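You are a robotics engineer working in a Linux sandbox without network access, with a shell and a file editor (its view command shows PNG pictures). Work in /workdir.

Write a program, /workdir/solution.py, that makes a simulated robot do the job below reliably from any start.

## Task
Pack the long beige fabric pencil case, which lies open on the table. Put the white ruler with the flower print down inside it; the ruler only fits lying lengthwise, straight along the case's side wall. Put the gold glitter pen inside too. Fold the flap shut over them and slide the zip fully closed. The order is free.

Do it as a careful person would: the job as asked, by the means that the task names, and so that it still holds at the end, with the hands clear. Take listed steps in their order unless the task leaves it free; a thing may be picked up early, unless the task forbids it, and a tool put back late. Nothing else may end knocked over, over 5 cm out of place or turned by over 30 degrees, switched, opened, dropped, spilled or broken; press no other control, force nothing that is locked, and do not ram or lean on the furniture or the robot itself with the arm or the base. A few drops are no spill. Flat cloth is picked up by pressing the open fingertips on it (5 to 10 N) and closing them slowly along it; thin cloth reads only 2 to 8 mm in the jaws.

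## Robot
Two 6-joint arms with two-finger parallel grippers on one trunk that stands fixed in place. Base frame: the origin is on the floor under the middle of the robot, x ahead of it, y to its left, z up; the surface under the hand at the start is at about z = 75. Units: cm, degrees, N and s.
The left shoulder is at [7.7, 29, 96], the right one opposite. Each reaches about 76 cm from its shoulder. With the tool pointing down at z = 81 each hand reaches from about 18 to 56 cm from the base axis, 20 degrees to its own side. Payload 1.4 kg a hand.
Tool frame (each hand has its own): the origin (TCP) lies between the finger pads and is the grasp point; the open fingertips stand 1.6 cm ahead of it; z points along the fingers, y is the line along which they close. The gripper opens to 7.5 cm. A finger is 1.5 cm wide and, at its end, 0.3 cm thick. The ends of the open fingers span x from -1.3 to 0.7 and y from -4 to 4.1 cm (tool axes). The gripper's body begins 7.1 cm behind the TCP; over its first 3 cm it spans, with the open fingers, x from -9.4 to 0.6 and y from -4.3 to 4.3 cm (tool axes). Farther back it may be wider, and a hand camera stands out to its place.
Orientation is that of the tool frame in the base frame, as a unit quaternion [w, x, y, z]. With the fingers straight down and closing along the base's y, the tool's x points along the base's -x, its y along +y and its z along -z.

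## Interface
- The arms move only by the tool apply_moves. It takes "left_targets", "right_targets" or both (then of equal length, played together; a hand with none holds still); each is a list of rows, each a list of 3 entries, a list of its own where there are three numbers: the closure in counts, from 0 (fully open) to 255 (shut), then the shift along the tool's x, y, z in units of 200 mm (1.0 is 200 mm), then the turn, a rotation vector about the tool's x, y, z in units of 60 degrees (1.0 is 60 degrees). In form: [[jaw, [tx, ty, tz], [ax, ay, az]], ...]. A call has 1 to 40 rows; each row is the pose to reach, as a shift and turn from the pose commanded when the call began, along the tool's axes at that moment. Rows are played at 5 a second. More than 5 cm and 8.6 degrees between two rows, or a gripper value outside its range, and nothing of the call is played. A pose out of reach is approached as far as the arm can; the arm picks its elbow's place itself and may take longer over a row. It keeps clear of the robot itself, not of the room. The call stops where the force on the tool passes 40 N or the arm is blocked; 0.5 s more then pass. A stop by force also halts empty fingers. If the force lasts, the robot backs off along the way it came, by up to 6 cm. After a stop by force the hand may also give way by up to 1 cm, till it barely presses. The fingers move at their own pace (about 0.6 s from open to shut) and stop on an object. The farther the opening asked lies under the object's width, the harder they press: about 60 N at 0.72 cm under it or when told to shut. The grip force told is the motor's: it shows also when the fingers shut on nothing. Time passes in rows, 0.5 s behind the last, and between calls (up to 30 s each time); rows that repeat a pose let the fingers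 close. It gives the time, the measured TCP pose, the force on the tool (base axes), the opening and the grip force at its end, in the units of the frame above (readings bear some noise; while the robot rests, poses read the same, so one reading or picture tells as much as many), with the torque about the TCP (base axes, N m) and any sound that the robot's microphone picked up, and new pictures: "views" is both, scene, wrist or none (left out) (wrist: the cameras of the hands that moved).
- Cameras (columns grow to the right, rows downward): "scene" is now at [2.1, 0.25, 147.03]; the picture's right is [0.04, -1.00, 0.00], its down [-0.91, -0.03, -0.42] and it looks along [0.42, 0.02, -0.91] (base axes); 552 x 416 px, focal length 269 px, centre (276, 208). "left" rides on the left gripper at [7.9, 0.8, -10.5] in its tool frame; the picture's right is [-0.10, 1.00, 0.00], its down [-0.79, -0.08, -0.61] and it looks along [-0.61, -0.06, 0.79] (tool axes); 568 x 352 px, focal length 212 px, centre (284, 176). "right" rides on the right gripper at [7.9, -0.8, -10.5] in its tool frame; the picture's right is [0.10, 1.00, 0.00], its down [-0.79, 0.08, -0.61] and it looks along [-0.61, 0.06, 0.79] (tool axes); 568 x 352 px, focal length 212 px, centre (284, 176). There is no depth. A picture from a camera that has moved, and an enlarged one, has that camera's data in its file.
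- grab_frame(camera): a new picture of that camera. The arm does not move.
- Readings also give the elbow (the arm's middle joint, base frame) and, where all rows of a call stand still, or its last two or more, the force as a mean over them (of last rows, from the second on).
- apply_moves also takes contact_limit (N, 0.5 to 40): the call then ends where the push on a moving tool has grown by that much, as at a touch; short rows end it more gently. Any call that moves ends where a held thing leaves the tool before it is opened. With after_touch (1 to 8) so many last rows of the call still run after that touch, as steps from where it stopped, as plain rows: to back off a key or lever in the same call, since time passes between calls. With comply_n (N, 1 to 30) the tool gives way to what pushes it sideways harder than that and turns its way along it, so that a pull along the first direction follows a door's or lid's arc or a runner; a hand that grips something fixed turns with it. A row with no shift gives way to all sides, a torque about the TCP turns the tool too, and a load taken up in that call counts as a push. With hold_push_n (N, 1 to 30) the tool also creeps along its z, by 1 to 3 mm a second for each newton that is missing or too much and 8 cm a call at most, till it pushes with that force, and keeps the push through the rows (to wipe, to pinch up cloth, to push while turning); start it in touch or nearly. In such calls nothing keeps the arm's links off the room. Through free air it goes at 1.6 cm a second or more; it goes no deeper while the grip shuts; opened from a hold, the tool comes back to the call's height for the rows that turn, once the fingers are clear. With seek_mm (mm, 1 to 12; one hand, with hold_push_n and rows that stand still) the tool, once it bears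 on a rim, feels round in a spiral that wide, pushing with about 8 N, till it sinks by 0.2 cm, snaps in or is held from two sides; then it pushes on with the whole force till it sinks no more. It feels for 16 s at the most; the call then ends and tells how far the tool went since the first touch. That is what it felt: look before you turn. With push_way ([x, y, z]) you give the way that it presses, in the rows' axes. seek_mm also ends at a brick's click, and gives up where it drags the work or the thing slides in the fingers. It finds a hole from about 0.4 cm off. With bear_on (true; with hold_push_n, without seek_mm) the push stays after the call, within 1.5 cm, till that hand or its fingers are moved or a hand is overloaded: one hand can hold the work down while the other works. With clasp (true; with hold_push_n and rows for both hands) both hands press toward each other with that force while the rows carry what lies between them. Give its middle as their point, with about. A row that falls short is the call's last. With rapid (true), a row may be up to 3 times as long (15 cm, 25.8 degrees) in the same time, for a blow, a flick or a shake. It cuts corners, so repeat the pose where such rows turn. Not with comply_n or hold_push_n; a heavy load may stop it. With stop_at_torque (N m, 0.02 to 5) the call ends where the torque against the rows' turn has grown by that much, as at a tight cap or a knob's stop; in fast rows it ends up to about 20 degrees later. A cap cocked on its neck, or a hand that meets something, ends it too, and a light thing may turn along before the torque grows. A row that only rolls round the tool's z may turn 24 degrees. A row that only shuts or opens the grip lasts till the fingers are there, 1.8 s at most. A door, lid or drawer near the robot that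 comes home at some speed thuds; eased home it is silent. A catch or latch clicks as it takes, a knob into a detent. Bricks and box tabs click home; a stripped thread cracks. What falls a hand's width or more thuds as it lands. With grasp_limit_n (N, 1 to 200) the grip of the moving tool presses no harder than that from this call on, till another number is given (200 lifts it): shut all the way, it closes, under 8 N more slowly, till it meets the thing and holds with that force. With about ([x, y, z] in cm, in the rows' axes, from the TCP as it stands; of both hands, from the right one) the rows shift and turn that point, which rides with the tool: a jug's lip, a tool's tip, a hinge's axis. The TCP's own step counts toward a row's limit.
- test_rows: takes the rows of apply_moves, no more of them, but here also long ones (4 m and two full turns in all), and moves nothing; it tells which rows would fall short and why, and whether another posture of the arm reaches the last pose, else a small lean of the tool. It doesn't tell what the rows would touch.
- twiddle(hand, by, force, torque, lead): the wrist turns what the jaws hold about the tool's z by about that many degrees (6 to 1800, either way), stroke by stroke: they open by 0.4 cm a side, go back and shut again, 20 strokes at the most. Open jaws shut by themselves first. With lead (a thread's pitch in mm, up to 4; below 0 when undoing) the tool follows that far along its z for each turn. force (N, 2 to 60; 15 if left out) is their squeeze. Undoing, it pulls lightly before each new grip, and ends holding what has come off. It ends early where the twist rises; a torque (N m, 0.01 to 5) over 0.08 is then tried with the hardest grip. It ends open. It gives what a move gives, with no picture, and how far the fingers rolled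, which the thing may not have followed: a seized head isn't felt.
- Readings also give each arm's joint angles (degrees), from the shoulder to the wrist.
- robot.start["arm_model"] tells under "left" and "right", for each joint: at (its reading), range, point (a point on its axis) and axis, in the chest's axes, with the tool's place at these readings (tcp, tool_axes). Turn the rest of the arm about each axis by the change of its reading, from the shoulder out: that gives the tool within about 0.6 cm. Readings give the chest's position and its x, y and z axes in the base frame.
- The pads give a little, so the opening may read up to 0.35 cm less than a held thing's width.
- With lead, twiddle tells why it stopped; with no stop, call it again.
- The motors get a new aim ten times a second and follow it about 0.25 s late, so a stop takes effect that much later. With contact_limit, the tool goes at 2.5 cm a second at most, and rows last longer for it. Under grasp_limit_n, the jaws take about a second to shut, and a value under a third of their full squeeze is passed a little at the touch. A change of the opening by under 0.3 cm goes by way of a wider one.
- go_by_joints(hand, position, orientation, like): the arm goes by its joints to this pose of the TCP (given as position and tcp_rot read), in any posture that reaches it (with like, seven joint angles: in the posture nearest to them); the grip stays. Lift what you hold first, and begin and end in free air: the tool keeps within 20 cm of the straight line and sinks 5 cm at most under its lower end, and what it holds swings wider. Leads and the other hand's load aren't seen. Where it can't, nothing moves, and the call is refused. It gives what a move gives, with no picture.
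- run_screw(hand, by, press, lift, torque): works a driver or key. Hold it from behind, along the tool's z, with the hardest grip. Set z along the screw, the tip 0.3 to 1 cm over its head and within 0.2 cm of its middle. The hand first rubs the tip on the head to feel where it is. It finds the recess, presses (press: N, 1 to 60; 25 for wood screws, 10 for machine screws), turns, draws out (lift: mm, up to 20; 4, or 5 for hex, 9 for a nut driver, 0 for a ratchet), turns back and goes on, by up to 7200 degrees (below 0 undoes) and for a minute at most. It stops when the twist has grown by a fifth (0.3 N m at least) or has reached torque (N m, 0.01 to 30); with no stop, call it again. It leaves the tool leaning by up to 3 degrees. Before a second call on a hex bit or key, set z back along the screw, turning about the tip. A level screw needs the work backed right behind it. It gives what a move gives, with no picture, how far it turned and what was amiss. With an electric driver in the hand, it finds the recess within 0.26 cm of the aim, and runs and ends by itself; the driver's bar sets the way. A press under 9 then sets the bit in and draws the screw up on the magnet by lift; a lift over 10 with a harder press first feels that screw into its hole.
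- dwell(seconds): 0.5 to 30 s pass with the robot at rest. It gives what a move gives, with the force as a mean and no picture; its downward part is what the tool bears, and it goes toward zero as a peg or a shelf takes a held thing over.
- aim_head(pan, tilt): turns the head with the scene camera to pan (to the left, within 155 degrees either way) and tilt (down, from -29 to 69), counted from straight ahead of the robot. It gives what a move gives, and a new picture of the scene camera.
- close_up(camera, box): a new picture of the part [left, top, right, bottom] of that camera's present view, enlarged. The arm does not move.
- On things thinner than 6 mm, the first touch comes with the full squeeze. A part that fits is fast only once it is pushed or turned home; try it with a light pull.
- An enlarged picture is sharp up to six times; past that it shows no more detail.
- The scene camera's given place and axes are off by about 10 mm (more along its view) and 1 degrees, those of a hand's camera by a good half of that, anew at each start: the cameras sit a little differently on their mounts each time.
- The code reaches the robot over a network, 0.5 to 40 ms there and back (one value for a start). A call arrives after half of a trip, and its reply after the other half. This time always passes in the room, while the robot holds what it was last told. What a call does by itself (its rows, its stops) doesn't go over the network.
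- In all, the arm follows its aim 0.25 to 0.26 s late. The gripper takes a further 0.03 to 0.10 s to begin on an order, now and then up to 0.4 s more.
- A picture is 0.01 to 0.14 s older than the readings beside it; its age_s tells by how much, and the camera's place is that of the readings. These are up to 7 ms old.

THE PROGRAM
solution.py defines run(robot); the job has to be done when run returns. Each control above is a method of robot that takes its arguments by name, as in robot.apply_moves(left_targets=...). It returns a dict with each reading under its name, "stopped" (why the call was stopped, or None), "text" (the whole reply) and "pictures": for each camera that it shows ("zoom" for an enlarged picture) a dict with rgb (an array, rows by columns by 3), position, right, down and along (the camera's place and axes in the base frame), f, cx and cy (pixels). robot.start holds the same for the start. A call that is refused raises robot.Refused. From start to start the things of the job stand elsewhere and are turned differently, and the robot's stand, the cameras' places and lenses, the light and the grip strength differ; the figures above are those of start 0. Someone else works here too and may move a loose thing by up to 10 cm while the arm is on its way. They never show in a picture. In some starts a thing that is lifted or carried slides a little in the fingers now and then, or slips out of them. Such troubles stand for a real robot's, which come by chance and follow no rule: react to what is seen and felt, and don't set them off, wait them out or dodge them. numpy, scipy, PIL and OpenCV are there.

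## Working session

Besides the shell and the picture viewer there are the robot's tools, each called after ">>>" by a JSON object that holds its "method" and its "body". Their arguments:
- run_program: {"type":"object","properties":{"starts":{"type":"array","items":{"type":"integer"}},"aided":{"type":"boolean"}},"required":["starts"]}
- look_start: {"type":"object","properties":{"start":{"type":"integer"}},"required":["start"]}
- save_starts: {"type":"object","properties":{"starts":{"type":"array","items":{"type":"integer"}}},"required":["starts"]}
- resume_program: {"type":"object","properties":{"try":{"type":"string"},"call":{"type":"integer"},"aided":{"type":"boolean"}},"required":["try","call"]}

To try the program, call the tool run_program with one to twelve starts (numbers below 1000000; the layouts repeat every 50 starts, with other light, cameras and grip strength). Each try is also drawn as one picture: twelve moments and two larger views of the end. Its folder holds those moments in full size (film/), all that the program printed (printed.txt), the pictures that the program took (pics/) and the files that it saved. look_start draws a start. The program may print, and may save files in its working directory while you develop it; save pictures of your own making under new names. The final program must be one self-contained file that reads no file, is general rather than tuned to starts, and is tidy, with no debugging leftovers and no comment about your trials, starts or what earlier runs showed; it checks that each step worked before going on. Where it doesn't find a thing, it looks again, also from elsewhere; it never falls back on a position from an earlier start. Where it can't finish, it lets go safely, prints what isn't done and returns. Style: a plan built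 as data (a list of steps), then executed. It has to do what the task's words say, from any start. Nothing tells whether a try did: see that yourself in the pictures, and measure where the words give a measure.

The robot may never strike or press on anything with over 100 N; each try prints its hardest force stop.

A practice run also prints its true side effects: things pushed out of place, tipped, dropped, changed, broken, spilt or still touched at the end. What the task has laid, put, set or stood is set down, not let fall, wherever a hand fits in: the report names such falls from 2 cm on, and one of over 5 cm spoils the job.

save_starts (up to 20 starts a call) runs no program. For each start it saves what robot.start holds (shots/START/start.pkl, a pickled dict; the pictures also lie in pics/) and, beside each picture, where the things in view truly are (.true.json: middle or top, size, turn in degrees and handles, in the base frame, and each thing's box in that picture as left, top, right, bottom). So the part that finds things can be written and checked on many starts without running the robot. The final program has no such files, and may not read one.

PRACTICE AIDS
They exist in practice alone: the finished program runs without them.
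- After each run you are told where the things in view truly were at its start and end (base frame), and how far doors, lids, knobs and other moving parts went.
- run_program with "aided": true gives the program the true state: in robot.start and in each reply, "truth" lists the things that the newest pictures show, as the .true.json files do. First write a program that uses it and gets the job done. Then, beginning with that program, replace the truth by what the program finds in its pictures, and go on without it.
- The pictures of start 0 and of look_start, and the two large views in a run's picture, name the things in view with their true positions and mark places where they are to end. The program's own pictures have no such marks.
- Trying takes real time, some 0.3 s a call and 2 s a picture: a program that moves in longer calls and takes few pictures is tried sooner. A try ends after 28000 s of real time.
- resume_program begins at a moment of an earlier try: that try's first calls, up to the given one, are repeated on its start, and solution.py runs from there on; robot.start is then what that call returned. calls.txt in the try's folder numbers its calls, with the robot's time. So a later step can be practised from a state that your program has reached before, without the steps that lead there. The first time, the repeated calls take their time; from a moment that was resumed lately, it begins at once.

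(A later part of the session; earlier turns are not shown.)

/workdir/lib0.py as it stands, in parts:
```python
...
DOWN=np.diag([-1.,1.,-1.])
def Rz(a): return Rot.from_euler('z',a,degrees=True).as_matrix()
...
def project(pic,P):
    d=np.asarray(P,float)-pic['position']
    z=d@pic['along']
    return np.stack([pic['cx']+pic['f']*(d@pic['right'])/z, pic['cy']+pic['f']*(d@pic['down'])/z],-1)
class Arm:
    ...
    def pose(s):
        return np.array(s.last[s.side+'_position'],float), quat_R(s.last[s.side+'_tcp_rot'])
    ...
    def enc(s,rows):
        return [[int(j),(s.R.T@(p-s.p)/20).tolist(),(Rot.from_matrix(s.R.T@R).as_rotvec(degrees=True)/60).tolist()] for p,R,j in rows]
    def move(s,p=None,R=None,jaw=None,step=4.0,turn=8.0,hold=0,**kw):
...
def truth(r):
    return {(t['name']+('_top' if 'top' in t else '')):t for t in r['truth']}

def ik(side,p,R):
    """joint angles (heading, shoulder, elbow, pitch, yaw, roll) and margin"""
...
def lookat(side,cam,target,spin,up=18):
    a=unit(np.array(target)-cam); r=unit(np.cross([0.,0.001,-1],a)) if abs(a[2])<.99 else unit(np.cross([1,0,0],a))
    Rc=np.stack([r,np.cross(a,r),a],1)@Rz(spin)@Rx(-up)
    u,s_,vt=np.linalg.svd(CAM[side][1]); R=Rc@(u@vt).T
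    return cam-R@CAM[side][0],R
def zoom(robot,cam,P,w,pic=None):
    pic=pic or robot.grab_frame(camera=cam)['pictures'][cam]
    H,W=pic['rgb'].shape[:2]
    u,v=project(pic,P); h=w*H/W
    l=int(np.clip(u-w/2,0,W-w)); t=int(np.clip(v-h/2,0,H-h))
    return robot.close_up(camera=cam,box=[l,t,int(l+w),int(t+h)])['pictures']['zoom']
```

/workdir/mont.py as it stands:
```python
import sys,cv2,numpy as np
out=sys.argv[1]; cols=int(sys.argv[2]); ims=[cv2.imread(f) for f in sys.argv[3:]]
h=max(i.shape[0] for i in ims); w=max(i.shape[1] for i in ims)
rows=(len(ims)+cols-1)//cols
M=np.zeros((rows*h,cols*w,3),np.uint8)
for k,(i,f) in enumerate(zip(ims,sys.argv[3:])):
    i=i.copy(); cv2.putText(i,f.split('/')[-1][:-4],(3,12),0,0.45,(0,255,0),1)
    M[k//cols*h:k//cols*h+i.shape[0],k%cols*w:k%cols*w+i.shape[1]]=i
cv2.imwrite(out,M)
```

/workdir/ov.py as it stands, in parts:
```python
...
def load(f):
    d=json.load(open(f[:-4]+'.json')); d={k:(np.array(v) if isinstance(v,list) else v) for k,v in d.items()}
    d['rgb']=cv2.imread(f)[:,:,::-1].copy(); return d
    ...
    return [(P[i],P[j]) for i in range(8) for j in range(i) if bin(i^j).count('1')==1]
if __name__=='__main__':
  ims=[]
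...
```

```bash
cd /workdir; cat >> lib0.py <<'E'
def fk(side,q):
    psi,q2,q3,q4,yaw,roll=np.radians(q)
    base=np.array([6.,30. if side=='left' else -30.,96.]); Z=np.array([0,0,1.])
    h=np.array([np.cos(psi),np.sin(psi),0]); n=np.array([-h[1],h[0],0])
    d=lambda a: h*np.sin(a)+Z*np.cos(a)
    th=q2+q3+q4
    W=base+2*h+26.4*d(q2)+25.22*d(q2+q3-np.radians(13.76))+7.4*d(th)
    z=d(th)*np.cos(yaw)+n*np.sin(yaw); a5=h*np.cos(th)-Z*np.sin(th); b=np.cross(z,a5)
    x=a5*np.cos(roll)-b*np.sin(roll); y=np.cross(z,x)
    R=np.stack([x,y,z],1)
    return W-R@np.array([-4.4,0,-16.63]),R
def jmove(s,p,R,jaw=None,lift=0,**kw):
    jaw=s.jaw if jaw is None else jaw
    p=np.array(p,float)
    q0=ik(s.side,s.p,s.R)[0]; q1=ik(s.side,p,R)[0]
    way=[]
    for t in np.linspace(0,1,41)[1:]:
        pi,Ri=fk(s.side,q0+(q1-q0)*t); 
        pi=s.p+(p-s.p)*t+[0,0,lift*np.sin(np.pi*t)**.7 if t<1 else 0]
        way.append((pi,Ri,jaw))
    way[-1]=(p,R,jaw)
    keep=[];cur=(s.p,s.R)
    for i,w in enumerate(way):
        nx=way[i+1] if i+1<len(way) else None
        if nx is None or np.linalg.norm(nx[0]-cur[0])>4 or np.degrees(Rot.from_matrix(cur[1].T@nx[1]).magnitude())>8: keep.append(w); cur=w
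    rows=s.rows(keep)
    while rows:
        part,rows=rows[:40],rows[40:]
        s.last=s.robot.apply_moves(**{s.side+'_targets':s.enc(part)},**kw)
        s.p,s.R,s.jaw=part[-1]
        if s.last['stopped']:
            print('stopped',s.last['stopped']); s.p,s.R=s.pose(); break
    for l in s.last['text'].split('\n'):
        if 'reach' in l or 'clear' in l: print(l)
    return s.last
Arm.jmove=jmove
E
python3 - <<'E'
from lib0 import *
for i in range(3):
    q=np.array([20,30,80,40,30,-50])+np.random.randn(6)*15; p,R=fk('left',q); print(q.round(1),ik('left',p,R)[0].round(1))
E
cat > ex2.py <<'E'
def run(robot):
    A={'left':Arm(robot,'left'),'right':Arm(robot,'right')}
    c=np.array([33.3,1.5,78.]);Rc=Rz(-76)
    park={'left':[28,36,98],'right':[28,-36,98]}
    A['right'].jmove(park['right'],DOWN)
    out=[]
    views={'left':[(90,0,150,0),(90,0,150,-7),(60,135,195,-4),(60,180,180,-5),(60,270,165,-2),(35,135,180,-5),(35,225,200,-4),(35,270,180,-2),(15,180,180,-7),(15,270,195,-5)],
           'right':[(90,0,210,7),(60,45,180,4),(60,0,180,5),(35,0,180,5),(35,315,200,4),(15,0,180,7),(15,270,165,5)]}
    for side in ['left','right']:
        a=A[side]
        for el,az,spin,dx in views[side]:
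            d=Rc@Rz(az)@np.array([np.cos(np.radians(el)),0,np.sin(np.radians(el))])
            t=c+Rc@[dx,0,0]
            p,R=lookat(side,t+20*d,t,spin,20)
            r=a.jmove(p,R,lift=5,views='wrist')
            pic=r['pictures'][side]
            z=zoom(robot,side,t,230,pic)
            out.append(dict(side=side,view=(el,az,dx),full=pic,zoom=z,pose=a.pose(),truth=None))
            print(side,el,az,(a.pose()[0]-p).round(2))
        a.jmove(park[side],DOWN,lift=5)
    pickle.dump(out,open('views.pkl','wb'))
    # fingers, seen by the other hand and the head
    L,Rr=A['left'],A['right']; out=[]
    P=np.array([36,4,92.])
    for jaw,yaw in [(255,0),(255,-80),(150,-80)]:
        L.jmove(P,Rz(yaw)@DOWN,jaw)
        p,R=lookat('right',P+[0,-19,2],P+[0,0,2],180,20)
        print(ik('right',p,R))
        r=Rr.jmove(p,R,views='wrist'); 
        out.append(dict(pose=Arm.pose(L),gap=r['left_finger_gap'],zoom=zoom(robot,'right',P+[0,0,2],200,r['pictures']['right']),own=zoom(robot,'left',P,140)))
    pickle.dump(out,open('fingers.pkl','wb'))
E
cat lib0.py ex2.py > solution.py
```

```text
[ 44.   22.   63.5  44.9  16.6 -35.2] [ 44.   22.   63.5  44.9  16.6 -35.2]
[ 60.6  36.9  74.8  65.6  27.4 -35.5] [ 60.6  36.9  74.8  65.6  27.4 -35.5]
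[ 29.4  52.3  98.8  34.2  36.5 -36.1] [ 29.4  52.3  98.8  34.2  36.5 -36.1]
```

>>> {"method": "run_program", "body": {"starts": [0]}}

```text
start 0: the program ran to its end; ended at 65 s after 52 calls; force stops 0; side effects: none; picture: runs/006_start0/film.png
truly, at the start (base frame, cm): floral ruler middle [36.7, 27.3, 75.1], turned -14.0 degrees; pencil case top [33.3, 1.5, 75.3], turned -76.0 degrees; glitter pen middle [46.1, -27.7, 75.6], turned 6.0 degrees; pencil case flap middle [30.2, 0.7, 78.9], turned to 110.0 degrees (shut 0.0, open 110.0); pencil case zip middle [31.5, 8.9, 79.5], slid to 16.0 (shut 0.0, open 16.0); key ring middle [35.6, -9.4, 76.9], turned to -0.2 degrees (shut -5.0, open 110.0); pencil case middle [33.3, 1.5, 77.0], turned -76.0 degrees; zebra bookmark middle [58.3, -17.2, 76.5], turned -90.0 degrees; bird bookmark middle [60.2, -11.6, 76.5], turned -90.0 degrees; wrapped craft mat middle [58.1, -28.9, 75.1], turned -91.0 degrees; wrapped notebook middle [62.4, -15.1, 75.8], turned -90.0 degrees; tape dispenser middle [66.0, 11.5, 78.6], turned -4.0 degrees; pencil middle [64.2, -23.4, 75.4], turned -180.0 degrees; bear sticky note pack middle [57.6, -38.0, 75.2], turned -90.0 degrees; glue tape roller middle [64.8, -28.3, 75.7], turned -90.0 degrees; heart corner bookmark middle [68.1, -18.6, 76.6], turned -90.0 degrees
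truly, at the end (base frame, cm): floral ruler middle [36.7, 27.3, 75.1], turned -14.0 degrees; pencil case top [33.3, 1.5, 75.3], turned -76.0 degrees; glitter pen middle [46.1, -27.7, 75.6], turned 6.0 degrees; pencil case flap middle [30.2, 0.7, 78.9], turned to 110.0 degrees (shut 0.0, open 110.0); pencil case zip middle [31.5, 8.9, 79.5], slid to 16.0 (shut 0.0, open 16.0); pencil case middle [33.3, 1.5, 77.0], turned -76.0 degrees; key ring middle [35.6, -9.4, 76.9], turned to -0.2 degrees (shut -5.0, open 110.0); bird bookmark middle [60.2, -11.6, 76.5], turned -90.0 degrees; tape dispenser middle [66.0, 11.5, 78.6], turned -4.0 degrees; zebra bookmark middle [58.3, -17.2, 76.5], turned -90.0 degrees; wrapped notebook middle [62.4, -15.1, 75.8], turned -90.0 degrees; metal feather bookmark middle [69.6, -12.4, 76.6], turned -90.0 degrees; wrapped craft mat middle [58.1, -28.9, 75.1], turned -91.0 degrees; heart corner bookmark middle [68.1, -18.6, 76.6], turned -90.0 degrees; pencil middle [64.2, -23.4, 75.4], turned -180.0 degrees; ink pad middle [75.0, 21.6, 75.8], turned -90.0 degrees
truly, parts that move: pencil case flap turns from 0 (shut) to 110 (open) degrees: 110 at the start, 110 to 110 on the way, 110 at the end; pencil case zip slides from 0 (shut) to 160 (open) mm: 160 at the start, 160 to 160 on the way, 160 at the end; key ring turns from -5 (shut) to 110 (open) degrees: -0.2 at the start, -0.2 to -0.2 on the way, -0.2 at the end; pen button slides from 0 (shut) to 4 (open) mm: -0 at the start, -0 to -0 on the way, -0 at the end; letter scale tare button slides from 0 (shut) to 2 (open) mm: -0 at the start, -0 to -0 on the way, -0 at the end
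left 90 0 [ 0.13 -0.17  0.56]
left 90 0 [-0.11 -0.26  0.05]
left 60 135 [ 0.21 -0.22  0.47]
left 60 180 [ 0.01 -0.32  0.4 ]
left 60 270 [ 0.04 -0.12  0.13]
left 35 135 [ 0.09 -0.16  0.18]
left 35 225 [ 0.07 -0.02  0.25]
left 35 270 [ 0.21 -0.09  0.42]
left 15 180 [ 0.15 -0.05  0.11]
left hand out of reach, approached as far as the arm can: row 19 (row 19: the arm would meet the robot's body; short by 0.5 cm and 3.0 degrees)
left 15 270 [0.39 0.67 1.98]
left hand out of reach, approached as far as the arm can: row 9 (row 9: joint 4 at its end (1 is at the shoulder); short by 3.1 cm and 6.0 degrees)
right 90 0 [0.21 0.12 0.34]
right 60 45 [0.11 0.09 0.64]
right 60 0 [0.04 0.26 0.47]
right 35 0 [ 0.24 -0.01  0.46]
right 35 315 [0.26 0.1  0.52]
right 15 0 [ 0.07 -0.    0.37]
right hand out of reach, approached as far as the arm can: row 19 (row 19: the arm would meet the robot's body; short by 0.6 cm and 4.0 degrees)
right 15 270 [ 0.79 -0.39  2.13]
right hand out of reach, approached as far as the arm can: row 9 (row 9: joint 4 at its end (1 is at the shoulder); short by 0.4 cm and 1.0 degrees)
left hand out of reach, approached as far as the arm can: row 8 (row 8: joint 4 at its end (1 is at the shoulder); short by 1.2 cm and 0.0 degrees)
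(array([ 22.9596105 ,   4.69425512, 122.39268178,   2.40272761,
        61.25044409,  30.20572792]), np.float64(26.749555912193223))
right hand out of reach, approached as far as the arm can: row 10 (row 10: the arm would meet the other arm; short by 1.6 cm and 5.0 degrees)
left hand out of reach, approached as far as the arm can: row 1 (row 1: the arm would meet the other arm; short by 0.1 cm and 5.0 degrees)
(array([ 22.9596105 ,   4.69425512, 122.39268178,   2.40272761,
        61.25044409,  30.20572792]), np.float64(26.749555912193223))
(array([ 22.9596105 ,   4.69425512, 122.39268178,   2.40272761,
        61.25044409,  30.20572792]), np.float64(26.749555912193223))
```

```bash
cd /workdir; ls runs/006_start0; cp runs/006_start0/*.pkl .; python3 - <<'E'
import pickle,cv2,numpy as np
V=pickle.load(open('views.pkl','rb'))
ims=[]
for i,v in enumerate(V):
    im=v['zoom']['rgb'][:,:,::-1].copy(); cv2.imwrite(f'/tmp/v{i:02d}.png',im)
F=pickle.load(open('fingers.pkl','rb'))
for i,v in enumerate(F):
    cv2.imwrite(f'/tmp/f{i}a.png',v['zoom']['rgb'][:,:,::-1]);cv2.imwrite(f'/tmp/f{i}b.png',v['own']['rgb'][:,:,::-1]); print(v['gap'])
E
python3 mont.py m.png 3 /tmp/v0*.png /tmp/v1[0-1].png;python3 mont.py m2.png 3 /tmp/v1[2-6].png /tmp/f??.png
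```

```text
calls.txt
film
film.png
fingers.pkl
pics
printed.txt
solution.py
views.pkl
0.0
0.0
3.09
```

View /workdir/m.png

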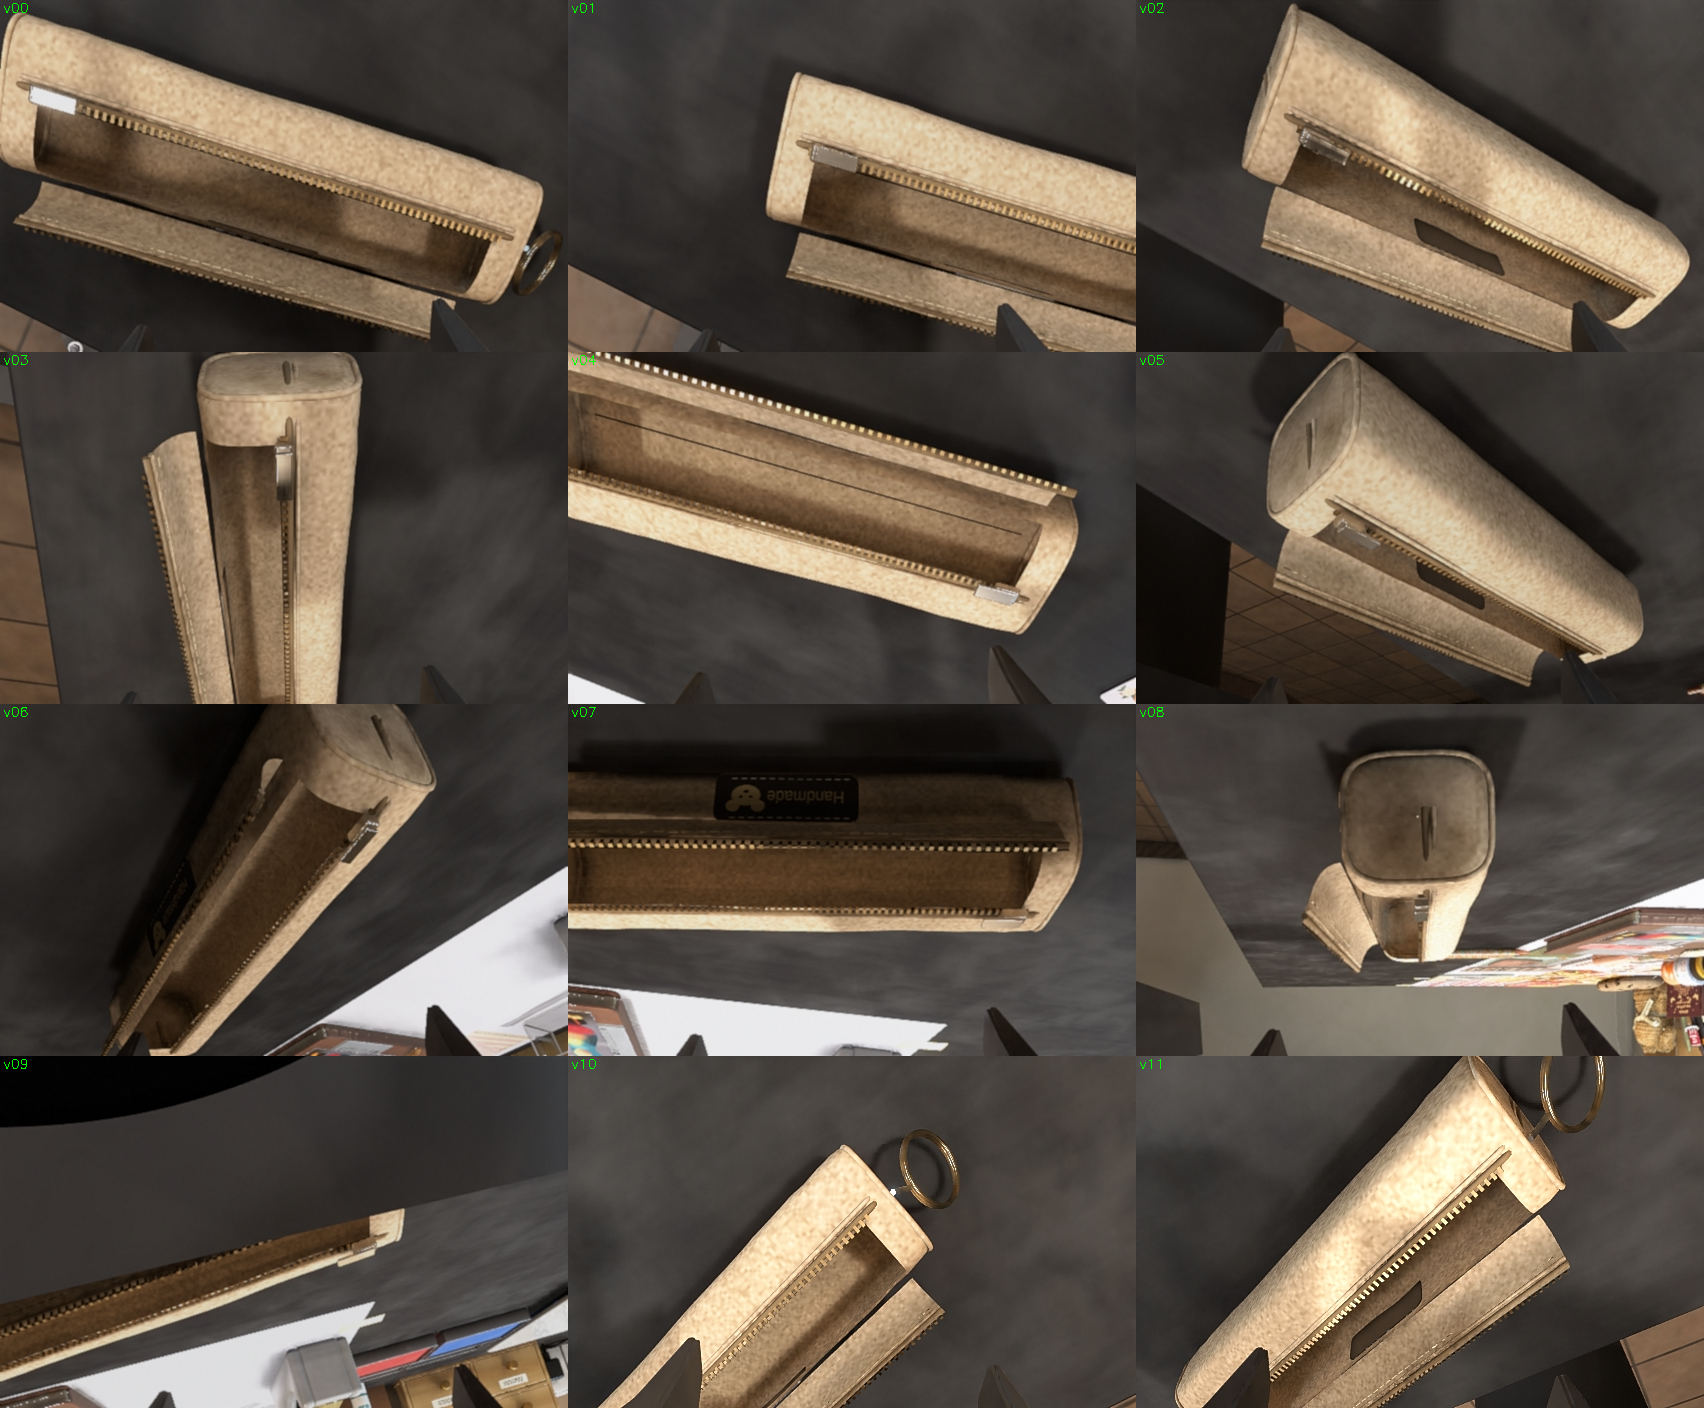

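View /workdir/m2.png

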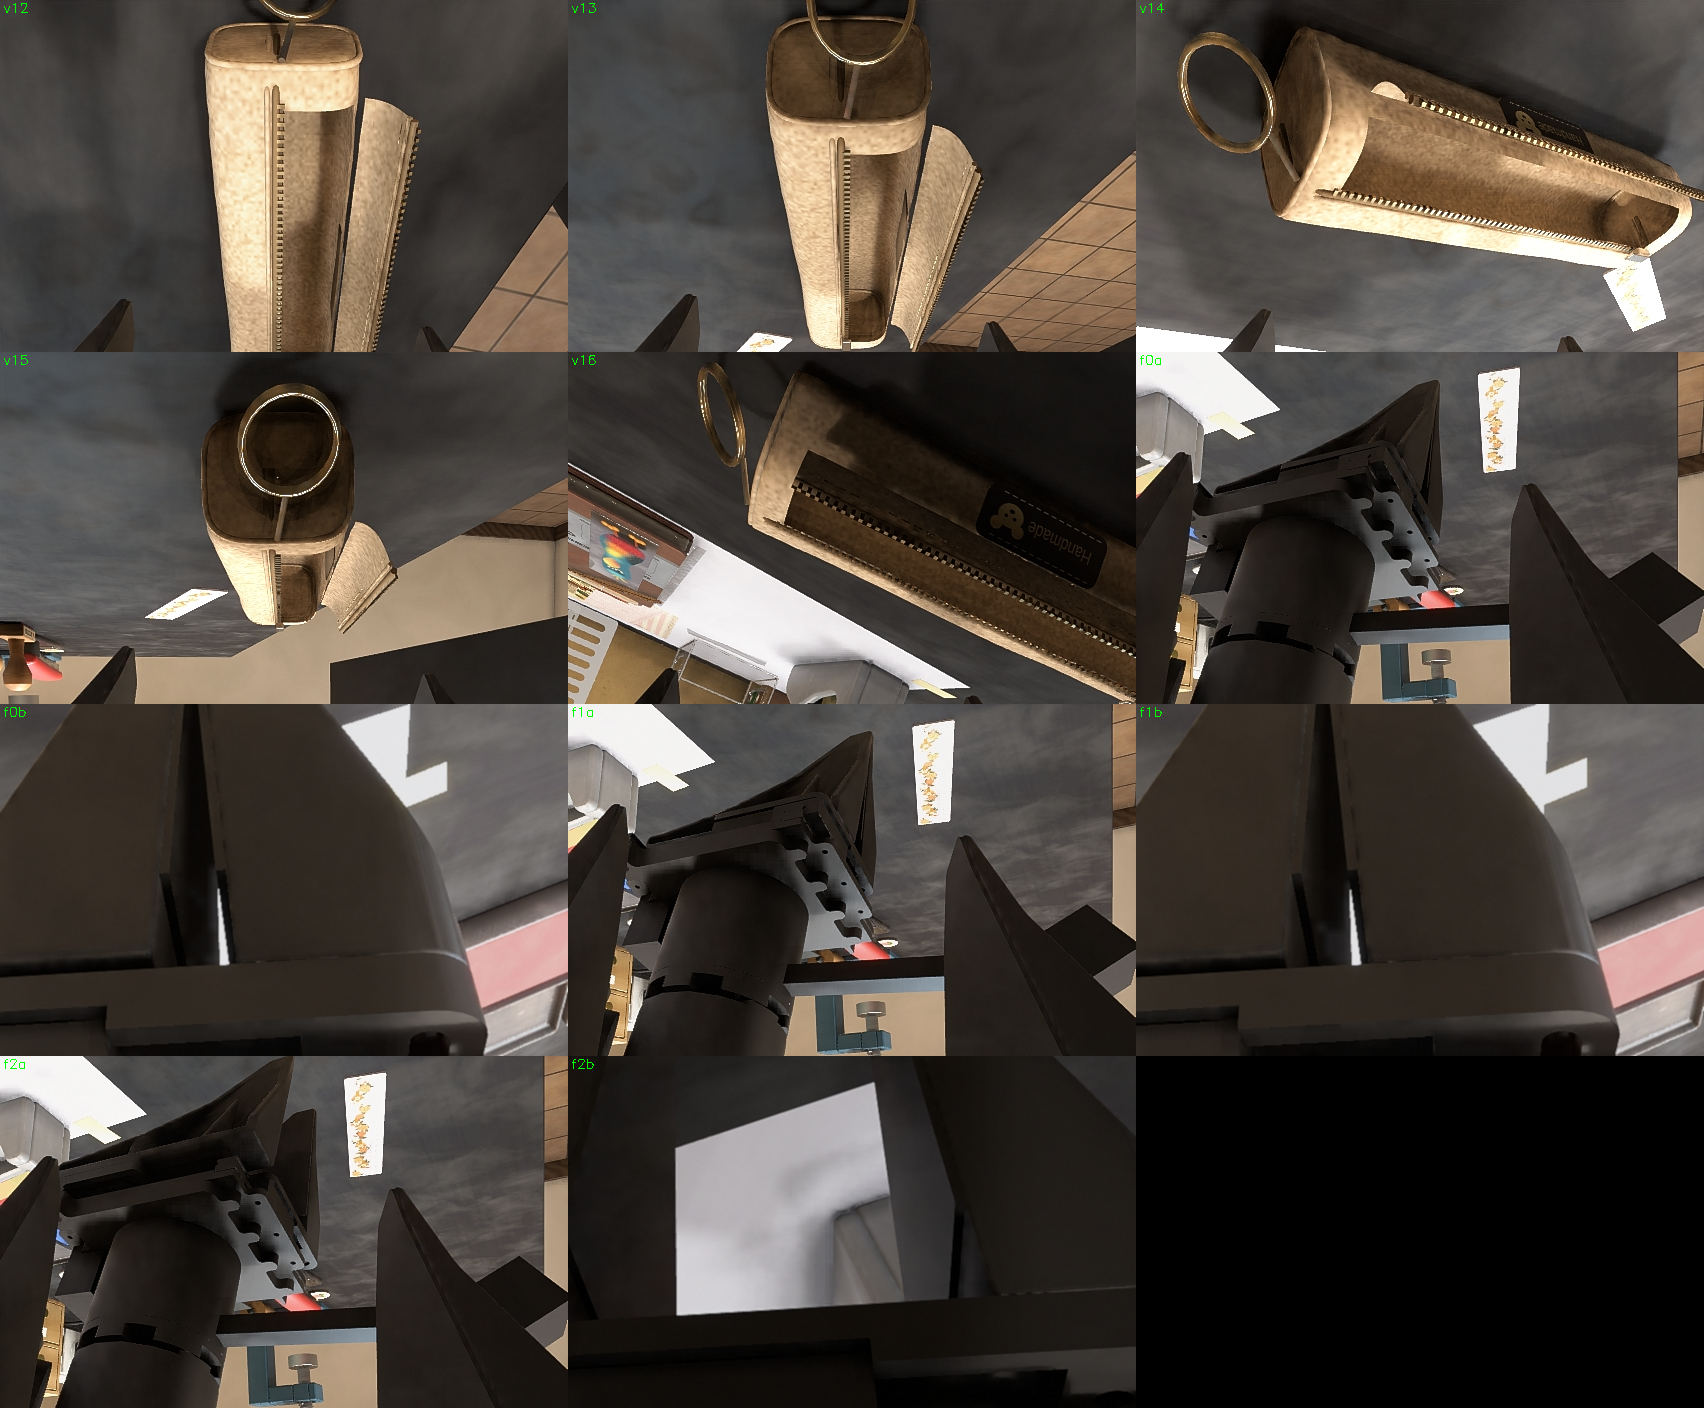

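```bash
cd /workdir; cat > ba.py <<'E'
import pickle,cv2,numpy as np
from lib0 import *
from scipy.optimize import least_squares
from scipy.sparse import lil_matrix
V=pickle.load(open('views.pkl','rb'))
use=[0,1,2,3,4,5,8,10,11,12,13,14,15,6,7]
c=np.array([33.3,1.5,75.]);Rc=Rz(-76)
pics=[]
for i in use:
    p=dict(V[i]['zoom']); p['position']=Rc.T@(p['position']-c)
    M=Rc.T@np.stack([p['right'],p['down'],p['along']],1); u,s,vt=np.linalg.svd(M); M=u@vt
    p['right'],p['down'],p['along']=M.T; p['id']=i; pics.append(p)
# rectify onto planes z=4 (top) and z=0 (desk), y=2.35 (side), match there
sift=cv2.SIFT_create(contrastThreshold=0.012)
planes={'top':lambda a,b:np.stack([a,b,0*a+3.9],-1),'desk':lambda a,b:np.stack([a*1.5,b*3,0*a],-1),'side':lambda a,b:np.stack([a,1.9+b*.6,3.4-b*.8],-1),'flap':lambda a,b:np.stack([a,-3.3+b*.7,3.6-b*.7],-1)}
obs=[]
S=30
a,b=np.meshgrid(np.arange(-10,12,1/S),np.arange(-4,4,1/S))
for name,pl in planes.items():
    F=[]
    for p in pics:
        uv=project(p,pl(a,b)).astype(np.float32)
        g=cv2.cvtColor(p['rgb'],cv2.COLOR_RGB2GRAY).astype(np.float32)
        g=(g-cv2.GaussianBlur(g,(0,0),8)); g=g/np.sqrt(cv2.GaussianBlur(g*g,(0,0),12)+4)
        im=cv2.remap(g,uv[...,0]-.5,uv[...,1]-.5,cv2.INTER_CUBIC)
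        im=np.clip(128+50*im,0,255).astype(np.uint8)
        k,d=sift.detectAndCompute(im,None)
        kp=np.array([x.pt for x in k]); P=pl(kp[:,0]/S-10,kp[:,1]/S-4)
        F.append((P,project(p,P),d))
    for i in range(len(pics)):
        for j in range(i):
            m=cv2.BFMatcher().knnMatch(F[i][2],F[j][2],k=2)
            m=[x for x,y in m if x.distance<.7*y.distance and np.linalg.norm(F[i][0][x.queryIdx]-F[j][0][x.trainIdx])<2]
            if len(m)>12:
                for x in m[:60]: obs.append((i,j,*F[i][1][x.queryIdx],*F[j][1][x.trainIdx]))
obs=np.array(obs); I=obs[:,0].astype(int);J=obs[:,1].astype(int)
print(len(obs),np.bincount(np.r_[I,J]))
C0=np.array([p['position'] for p in pics]);R0=np.array([np.stack([p['right'],p['down'],p['along']],1) for p in pics])
K=np.array([[p['cx'],p['cy'],p['f']] for p in pics])
def rays(R,idx,uv):
    d=np.c_[(uv-K[idx,:2])/K[idx,2:],np.ones(len(idx))]; d=np.einsum('nij,nj->ni',R[idx],d); return d/np.linalg.norm(d,axis=1)[:,None]
def cams(x):
    x=x.reshape(-1,6); return C0+x[:,:3],Rot.from_rotvec(x[:,3:]/57.3).as_matrix()@R0
def res(x,full=False):
    C,R=cams(x); d1=rays(R,I,obs[:,2:4]);d2=rays(R,J,obs[:,4:6]); n=np.cross(d1,d2); n/=np.linalg.norm(n,axis=1)[:,None]
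    e=((C[I]-C[J])*n).sum(1)
    if full: return e,C,R,d1,d2
    e=e/0.03; e=np.sign(e)*np.sqrt(np.log1p(e*e))
    return np.r_[e,(x.reshape(-1,6)/[.4,.4,.4,1.2,1.2,1.2]).ravel()]
x=np.zeros(len(pics)*6)
x=least_squares(lambda x:np.r_[res(x,True)[0]/.1,(x.reshape(-1,6)/[.4,.4,.4,1.2,1.2,1.2]).ravel()],x,loss='soft_l1').x
x=least_squares(res,x).x
e,C,R,d1,d2=res(x,True); print(np.median(abs(e))); print(np.c_[use,x.reshape(-1,6)].round(2))
ok=(abs(e)<.03)&((d1*d2).sum(1)<.93)
P=[]
for k in np.where(ok)[0]:
    t=np.linalg.lstsq(np.c_[d1[k],-d2[k]],C[J[k]]-C[I[k]],rcond=None)[0]; P.append(C[I[k]]+t[0]*d1[k])
P=np.array(P)
for p,c_,r in zip(pics,C,R): p['position']=c_; p['right'],p['down'],p['along']=r.T
pickle.dump((pics,P),open('ba.pkl','wb'))
im=np.full((700,1000,3),255,np.uint8)
for p in P:
    col=(int(np.clip(128+p[0]*13,0,255)),0,int(np.clip(128-p[0]*13,0,255)))
    cv2.circle(im,(int(550+p[1]*100),int(600-p[2]*100)),2,col,-1)
for k in range(-5,6): cv2.line(im,(550+k*100,0),(550+k*100,700),(200,200,200)); cv2.line(im,(0,600-k*100),(1000,600-k*100),(200,200,200))
cv2.imwrite('m.png',im)
E
time python3 ba.py
```

```text
3561 [991 926 956 563 199 309   0 828 746 801 583  97   0  80  43]
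0.004083025214125669
[[ 0.    0.04 -0.15 -0.28  0.14 -0.15 -0.19]
 [ 1.    0.1  -0.31 -0.14  0.09 -0.21 -0.52]
 [ 2.    0.2  -0.3   0.16  0.87 -0.31 -0.25]
 [ 3.    0.29 -0.05  0.09  0.69  0.35 -0.41]
 [ 4.   -0.07  0.28  0.14 -0.49  0.52 -0.25]
 [ 5.    0.17 -0.17  0.3   1.21 -0.27  0.1 ]
 [ 8.    0.    0.   -0.   -0.   -0.    0.  ]
 [10.    0.14  0.11 -0.32 -0.15 -0.65  0.41]
 [11.   -0.06 -0.12 -0.19 -0.32 -0.89  0.33]
 [12.   -0.32  0.13 -0.09 -0.43 -1.21  0.35]
 [13.   -0.29 -0.   -0.04 -0.95 -0.95 -0.05]
 [14.   -0.17  0.43 -0.02 -0.96 -1.18 -0.55]
 [15.   -0.    0.    0.   -0.    0.    0.  ]
 [ 6.    0.1   0.09  0.33  0.26  0.74 -0.13]
 [ 7.   -0.13  0.06  0.07 -0.02  0.77 -0.19]]
real	0m31.237s
user	0m53.313s
sys	0m1.603s
```

View /workdir/m.png

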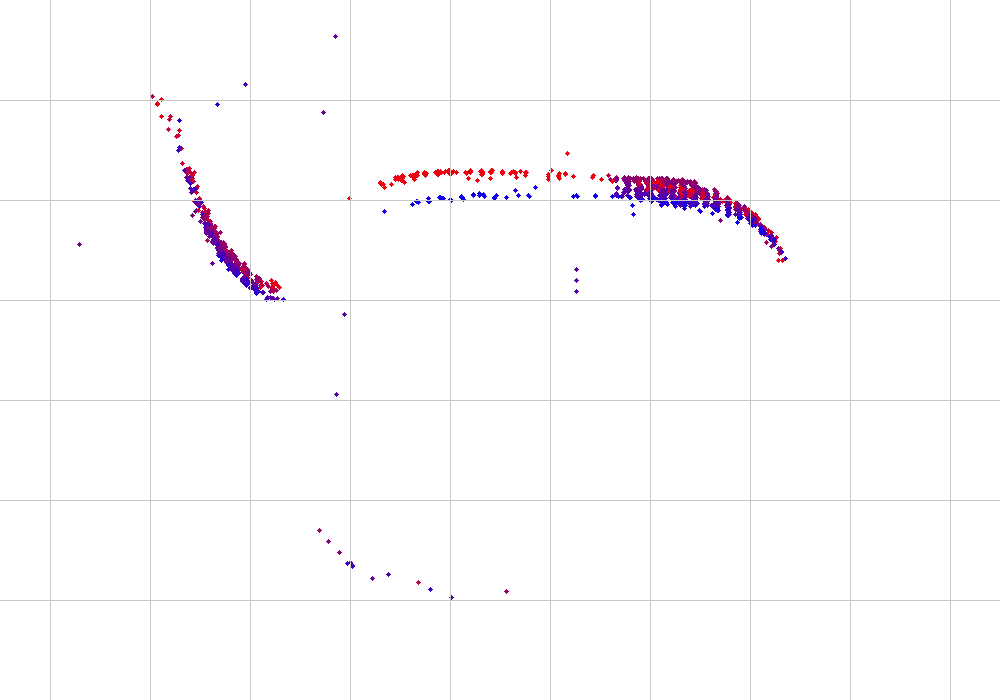

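```bash
cd /workdir; cat > ba2.py <<'E'
import pickle,cv2,numpy as np
from lib0 import *
from scipy.optimize import least_squares
pics,P=pickle.load(open('ba.pkl','rb'))
top=P[(P[:,2]>3.3)&(P[:,2]<4.4)&(P[:,1]>-2.1)&(abs(P[:,0])<9)]
fl=P[(P[:,1]<-2.6)&(P[:,1]>-3.7)&(P[:,2]>2.9)&(P[:,2]<4.3)]
def T(x,Q): return Q@Rot.from_rotvec(x[:3]/57.3).as_matrix().T+[0,x[3],x[4]]
def res(x):
    q=T(x,top); a,n=x[5],x[6]
    r=((abs(q[:,1])/a)**n+(abs(q[:,2]-2.02)/2.02)**n)**(1/n)-1
    f=T(x,fl); u=(f[:,1]-f[:,2])*.707+4.9; v=(f[:,1]+f[:,2])*.707
    return np.r_[2*r,v-np.polyval(x[7:10],u),(a-2.33)*10]
s=least_squares(res,[0,0,0,0,0,2.33,4,0,0,0],loss='soft_l1',f_scale=.02); x=s.x; print(x.round(3),np.median(abs(s.fun)))
R=Rot.from_rotvec(x[:3]/57.3).as_matrix()
for p in pics:
    p['position']=T(x,p['position'])
    for k in('right','down','along'): p[k]=R@p[k]
P=T(x,P); pickle.dump((pics,P),open('ba2.pkl','wb'))
def rect(p,f,A,B,S=60):
    a,b=np.meshgrid(np.arange(*A,1/S),np.arange(B[1],B[0],-1/S)); uv=project(p,f(a,b)).astype(np.float32)
    im=cv2.remap(p['rgb'],uv[...,0]-.5,uv[...,1]-.5,cv2.INTER_CUBIC)[:,:,::-1].copy()
    for k in range(int(np.ceil(A[0])),int(A[1])+1): cv2.line(im,(int((k-A[0])*S),0),(int((k-A[0])*S),999),(0,255,0)); cv2.putText(im,str(k),(int((k-A[0])*S)+2,12),0,.4,(0,255,255))
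    for k in range(int(np.ceil(B[0])),int(B[1])+1): cv2.line(im,(0,int((B[1]-k)*S)),(999,int((B[1]-k)*S)),(0,255,0)); cv2.putText(im,str(k),(0,int((B[1]-k)*S)-2),0,.4,(0,255,255))
    return im
D={p['id']:p for p in pics}
if __name__=='__main__':
  z=lambda h:(lambda a,b:np.stack([a,b,0*a+h],-1))
  X=lambda h:(lambda a,b:np.stack([0*a+h,a,b],-1))
  r1=np.hstack([rect(D[1],z(4.05),(-10,-5),(-4.5,2.6)),rect(D[4],z(4.05),(-10,-5),(-4.5,2.6)),rect(D[10],z(4.05),(6,11),(-4.5,2.6)),rect(D[12],z(4.05),(6,11),(-4.5,2.6))])
  r2=np.hstack([rect(D[3],X(-8.1),(-4.5,2.5),(-.5,5.5)),rect(D[13],X(8.1),(-4.5,2.5),(-.5,5.5)),rect(D[5],lambda a,b:np.stack([a,0*a+.3,b],-1),(-10,-4),(-.5,5.5))])
  cv2.imwrite('m.png',np.vstack([r1,r2]))
E
python3 ba2.py
```

```text
[ 2.106 -0.588 -0.269  0.078 -0.131  2.43   3.667  0.324 -0.3   -0.004] 0.028293546485951976
```

View /workdir/m.png

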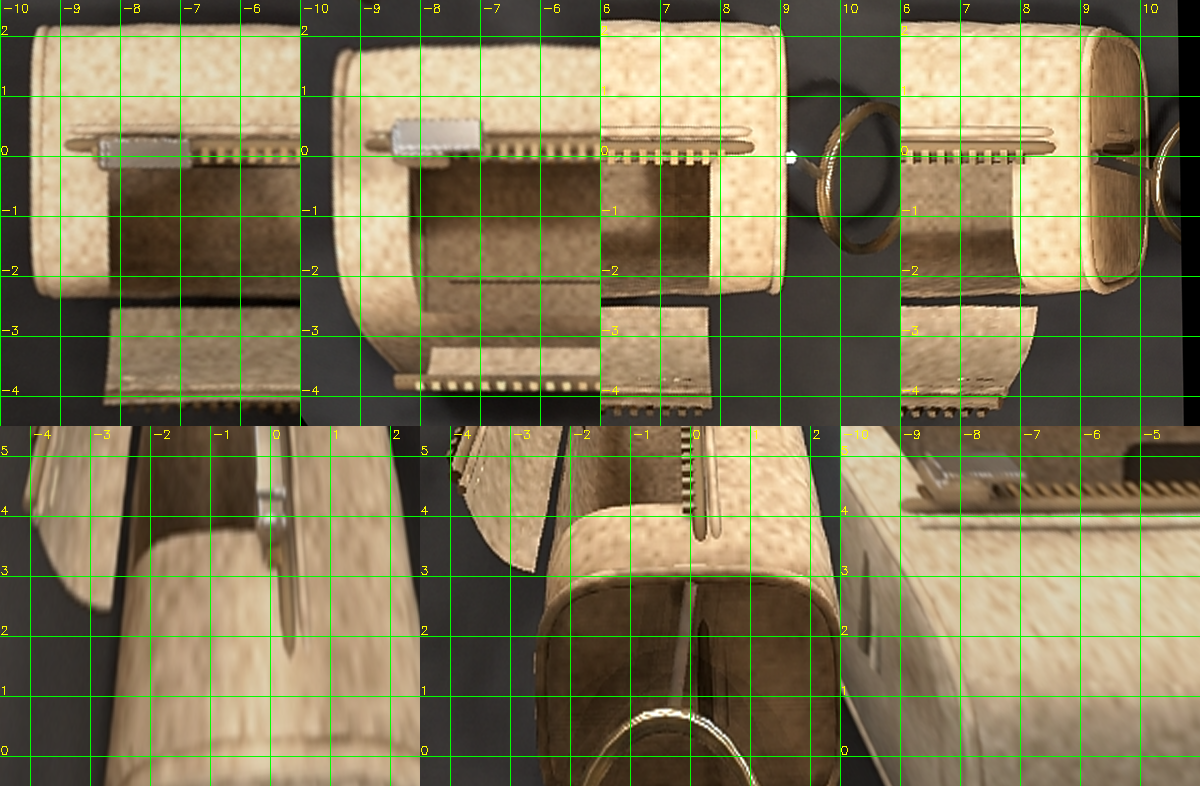

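```bash
cd /workdir; cat > ex3.py <<'E'
def show(a,tag=''):
    r=a.last; p,R=a.pose(); s=a.side
    print(tag,s,'t',r['t'],'cmd',a.p.round(2),'err',(p-a.p).round(2),Rot.from_matrix(R@a.R.T).as_rotvec(degrees=True).round(1),'F',r[s+'_ft_force'],'gap',r[s+'_finger_gap'],r[s+'_finger_force'],r['stopped'])
def extra(r):
    for l in r['text'].split('\n'):
        if not l.startswith(('left_','right_','t:','chest','head')) and 'allow a turn' not in l: print('   >>',l)
def run(robot):
    L,Rr=Arm(robot,'left'),Arm(robot,'right')
    c=np.array([36.7,27.3,75.]); ax=Rz(-14)@[0,1,0.]
    R=Rz(-14+90)@DOWN if ik('left',c+[0,0,2],Rz(76)@DOWN)[1]>ik('left',c+[0,0,2],Rz(-104)@DOWN)[1] else Rz(-104)@DOWN
    g=c-R[:,0]*2.5
    L.jmove(g+[0,0,6],R,90); show(L)
    p,RR=lookat('right',g+[8,-21,9],g+[0,0,2],180,22); print(ik('right',p,RR))
    Rr.jmove(p,RR)
    zoom(robot,'left',g,300)
    L.move(g+[0,0,2.6],step=1); show(L)
    for h in [2.2,2.0,1.8,1.6,1.4,1.2,1.0,.8,.6]:
        L.move(g+[0,0,h],step=1,hold=2); show(L)
    L.move(g+[0,0,3],step=1); show(L)
    r=L.move(g+[0,0,0],step=.2,contact_limit=5); show(L); extra(r)
    r=L.move(hold=2); show(L)
    zoom(robot,'right',g+[0,0,1],110)
    r=L.move(jaw=255,hold=5,grasp_limit_n=15); show(L); extra(r)
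    zoom(robot,'right',g+[0,0,1],110)
    zoom(robot,'left',g,300)
    r=L.move(g+[0,0,6],step=1); show(L); extra(r)
    zoom(robot,'right',g+[0,0,4.5],110)
    zoom(robot,'left',g+[0,0,4.4],300)
    print(truth(L.robot.grab_frame(camera='left'))['floral ruler'])
E
cat lib0.py ex3.py > solution.py
```

```text
(no output)
```

>>> {"method": "run_program", "body": {"starts": [0], "aided": true}}

```text
start 0: the program ran to its end; ended at 29 s after 30 calls; force stops 0; side effects: ruler is still touched; picture: runs/007_start0/film.png
truly, at the start (base frame, cm): floral ruler middle [36.7, 27.3, 75.1], turned -14.0 degrees; pencil case top [33.3, 1.5, 75.3], turned -76.0 degrees; glitter pen middle [46.1, -27.7, 75.6], turned 6.0 degrees; pencil case flap middle [30.2, 0.7, 78.9], turned to 110.0 degrees (shut 0.0, open 110.0); pencil case zip middle [31.5, 8.9, 79.5], slid to 16.0 (shut 0.0, open 16.0); key ring middle [35.6, -9.4, 76.9], turned to -0.2 degrees (shut -5.0, open 110.0); pencil case middle [33.3, 1.5, 77.0], turned -76.0 degrees; zebra bookmark middle [58.3, -17.2, 76.5], turned -90.0 degrees; bird bookmark middle [60.2, -11.6, 76.5], turned -90.0 degrees; wrapped craft mat middle [58.1, -28.9, 75.1], turned -91.0 degrees; wrapped notebook middle [62.4, -15.1, 75.8], turned -90.0 degrees; tape dispenser middle [66.0, 11.5, 78.6], turned -4.0 degrees; pencil middle [64.2, -23.4, 75.4], turned -180.0 degrees; bear sticky note pack middle [57.6, -38.0, 75.2], turned -90.0 degrees; glue tape roller middle [64.8, -28.3, 75.7], turned -90.0 degrees; heart corner bookmark middle [68.1, -18.6, 76.6], turned -90.0 degrees
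truly, at the end (base frame, cm): floral ruler middle [36.3, 27.3, 79.0], turned -15.0 degrees; pencil case top [33.3, 1.5, 75.3], turned -76.0 degrees; glitter pen middle [46.1, -27.7, 75.6], turned 6.0 degrees; pencil case flap middle [30.2, 0.7, 78.9], turned to 110.0 degrees (shut 0.0, open 110.0); pencil case middle [33.3, 1.5, 77.0], turned -76.0 degrees; rubber stamp middle [55.0, 44.0, 78.9], turned -90.0 degrees; letter scale tare button middle [62.9, 42.5, 76.9], slid to -0.0 (shut 0.0, open 0.2); ink pad middle [75.0, 21.6, 75.8], turned -90.0 degrees; stapler middle [55.5, 59.0, 76.6], turned -84.0 degrees; stapler arm middle [55.5, 58.8, 79.1], turned to -0.0 degrees (shut 0.0, open 9.0); ink pad middle [75.0, 33.2, 75.8], turned -90.0 degrees; bird bookmark middle [60.2, -11.6, 76.5], turned -90.0 degrees; letter scale middle [71.5, 48.0, 75.9], turned -90.0 degrees; zebra bookmark middle [58.3, -17.2, 76.5], turned -90.0 degrees; wrapped notebook middle [62.4, -15.1, 75.8], turned -90.0 degrees; top pedestal drawer middle [47.3, 58.0, 50.3], slid to 0.0 (shut 0.0, open 45.5)
truly, parts that move: pencil case flap turns from 0 (shut) to 110 (open) degrees: 110 at the start, 110 to 110 on the way, 110 at the end; pencil case zip slides from 0 (shut) to 160 (open) mm: 160 at the start, 160 to 160 on the way, 160 at the end; key ring turns from -5 (shut) to 110 (open) degrees: -0.2 at the start, -0.2 to -0.2 on the way, -0.2 at the end; letter scale tare button slides from 0 (shut) to 2 (open) mm: -0 at the start, -0 to -0 on the way, -0 at the end; stapler arm turns from 0 (shut) to 9 (open) degrees: -0 at the start, -0 to -0 on the way, -0 at the end; top pedestal drawer slides from 0 (shut) to 455 (open) mm: 0 at the start, 0 to 0 on the way, 0 at the end
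 -0.3, 2.7] gap 4.87 0.0 None
(array([45.85767727, 70.96476331, 34.39768251, 41.69891725, 49.38928287,
       43.90102312]), np.float64(4.17226183085873))
 left t 8.6 cmd [37.3  29.73 77.6 ] err [ 0.31 -0.16  0.34] [ 0.1 -0.7 -0.4] F [0.2, -1.7, 1.1] gap 4.87 0.0 None
 left t 9.7 cmd [37.3  29.73 77.2 ] err [ 0.29 -0.18  0.31] [ 0.1 -0.7 -0.4] F [1.1, -0.8, 0.7] gap 4.87 0.0 None
 left t 10.8 cmd [37.3  29.73 77.  ] err [ 0.31 -0.16  0.38] [ 0.1 -0.7 -0.4] F [1.3, -0.1, 1.6] gap 4.87 0.0 None
 left t 12.0 cmd [37.3  29.73 76.8 ] err [ 0.35 -0.06  0.37] [ 0.2 -0.8 -0.3] F [0.7, -0.5, 1.2] gap 4.87 0.1 None
 left t 13.1 cmd [37.3  29.73 76.6 ] err [ 0.37 -0.09  0.32] [ 0.2 -0.6 -0.3] F [0.2, -0.3, 1.8] gap 4.87 0.0 None
 left t 14.2 cmd [37.3  29.73 76.4 ] err [ 0.38 -0.06  0.38] [ 0.2 -0.6 -0.3] F [0.4, -0.4, 1.9] gap 4.87 0.1 None
 left t 15.4 cmd [37.3  29.73 76.2 ] err [ 0.26 -0.06  0.34] [ 0.2 -0.6 -0.3] F [-0.2, -0.9, 1.6] gap 4.87 0.1 None
 left t 16.5 cmd [37.3  29.73 76.  ] err [ 0.27 -0.07  0.5 ] [ 0.1 -0.7 -0.3] F [0.0, -0.2, 3.3] gap 4.87 0.0 None
 left t 17.6 cmd [37.3  29.73 75.8 ] err [ 0.27 -0.06  0.7 ] [ 0.1 -0.7 -0.3] F [-0.8, -0.2, 4.6] gap 4.87 0.1 None
 left t 18.8 cmd [37.3  29.73 75.6 ] err [ 0.27 -0.09  0.89] [ 0.1 -0.7 -0.3] F [-1.2, -0.1, 6.7] gap 4.87 0.7 None
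 left t 19.9 cmd [37.3  29.73 78.  ] err [-0.44 -0.18 -0.38] [-0.1  0.7 -0.3] F [-0.8, -0.7, -1.6] gap 4.87 0.1 None
stopped stopped in row 11 (left hand): the force on the tool changed by as much as was asked; the commanded pose now lies on the row's line, as far along as the tool got
 left t 22.7 cmd [37.38 29.54 76.54] err [0. 0. 0.] [0. 0. 0.] F [0.8, 0.4, -1.1] gap 4.87 0.0 stopped in row 11 (left hand): the force on the tool changed by as much as was asked; the commanded pose now lies on the row's line, as far along as the tool got
   >> stopped in row 11 (left hand): the force on the tool changed by as much as was asked; the commanded pose now lies on the row's line, as far along as the tool got
 left t 23.9 cmd [37.38 29.54 76.54] err [ 0.03  0.08 -0.02] [ 0.1 -0.1  0.1] F [0.4, -0.2, -0.3] gap 4.87 0.1 None
 left t 26.9 cmd [37.38 29.54 76.54] err [-0.12  0.05  0.02] [0.  0.3 0.2] F [-1.6, -0.8, -0.1] gap 2.99 12.8 None
 left t 28.6 cmd [37.3  29.73 81.  ] err [-0.33 -0.06 -0.53] [-0.1  1.2  0.3] F [1.0, -1.2, -3.2] gap 2.99 13.2 None
{'name': 'floral ruler', 'centre': [36.3, 27.3, 79.0], 'size': [3.1, 16.4, 0.2], 'yaw': -15.0, 'tilt': 1, 'foot_top_z': [78.8, 79.2]}
```

```bash
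cd /workdir; python3 mont.py m.png 2 $(ls runs/007_start0/pics/*zoom.png)
```

```text
(no output)
```

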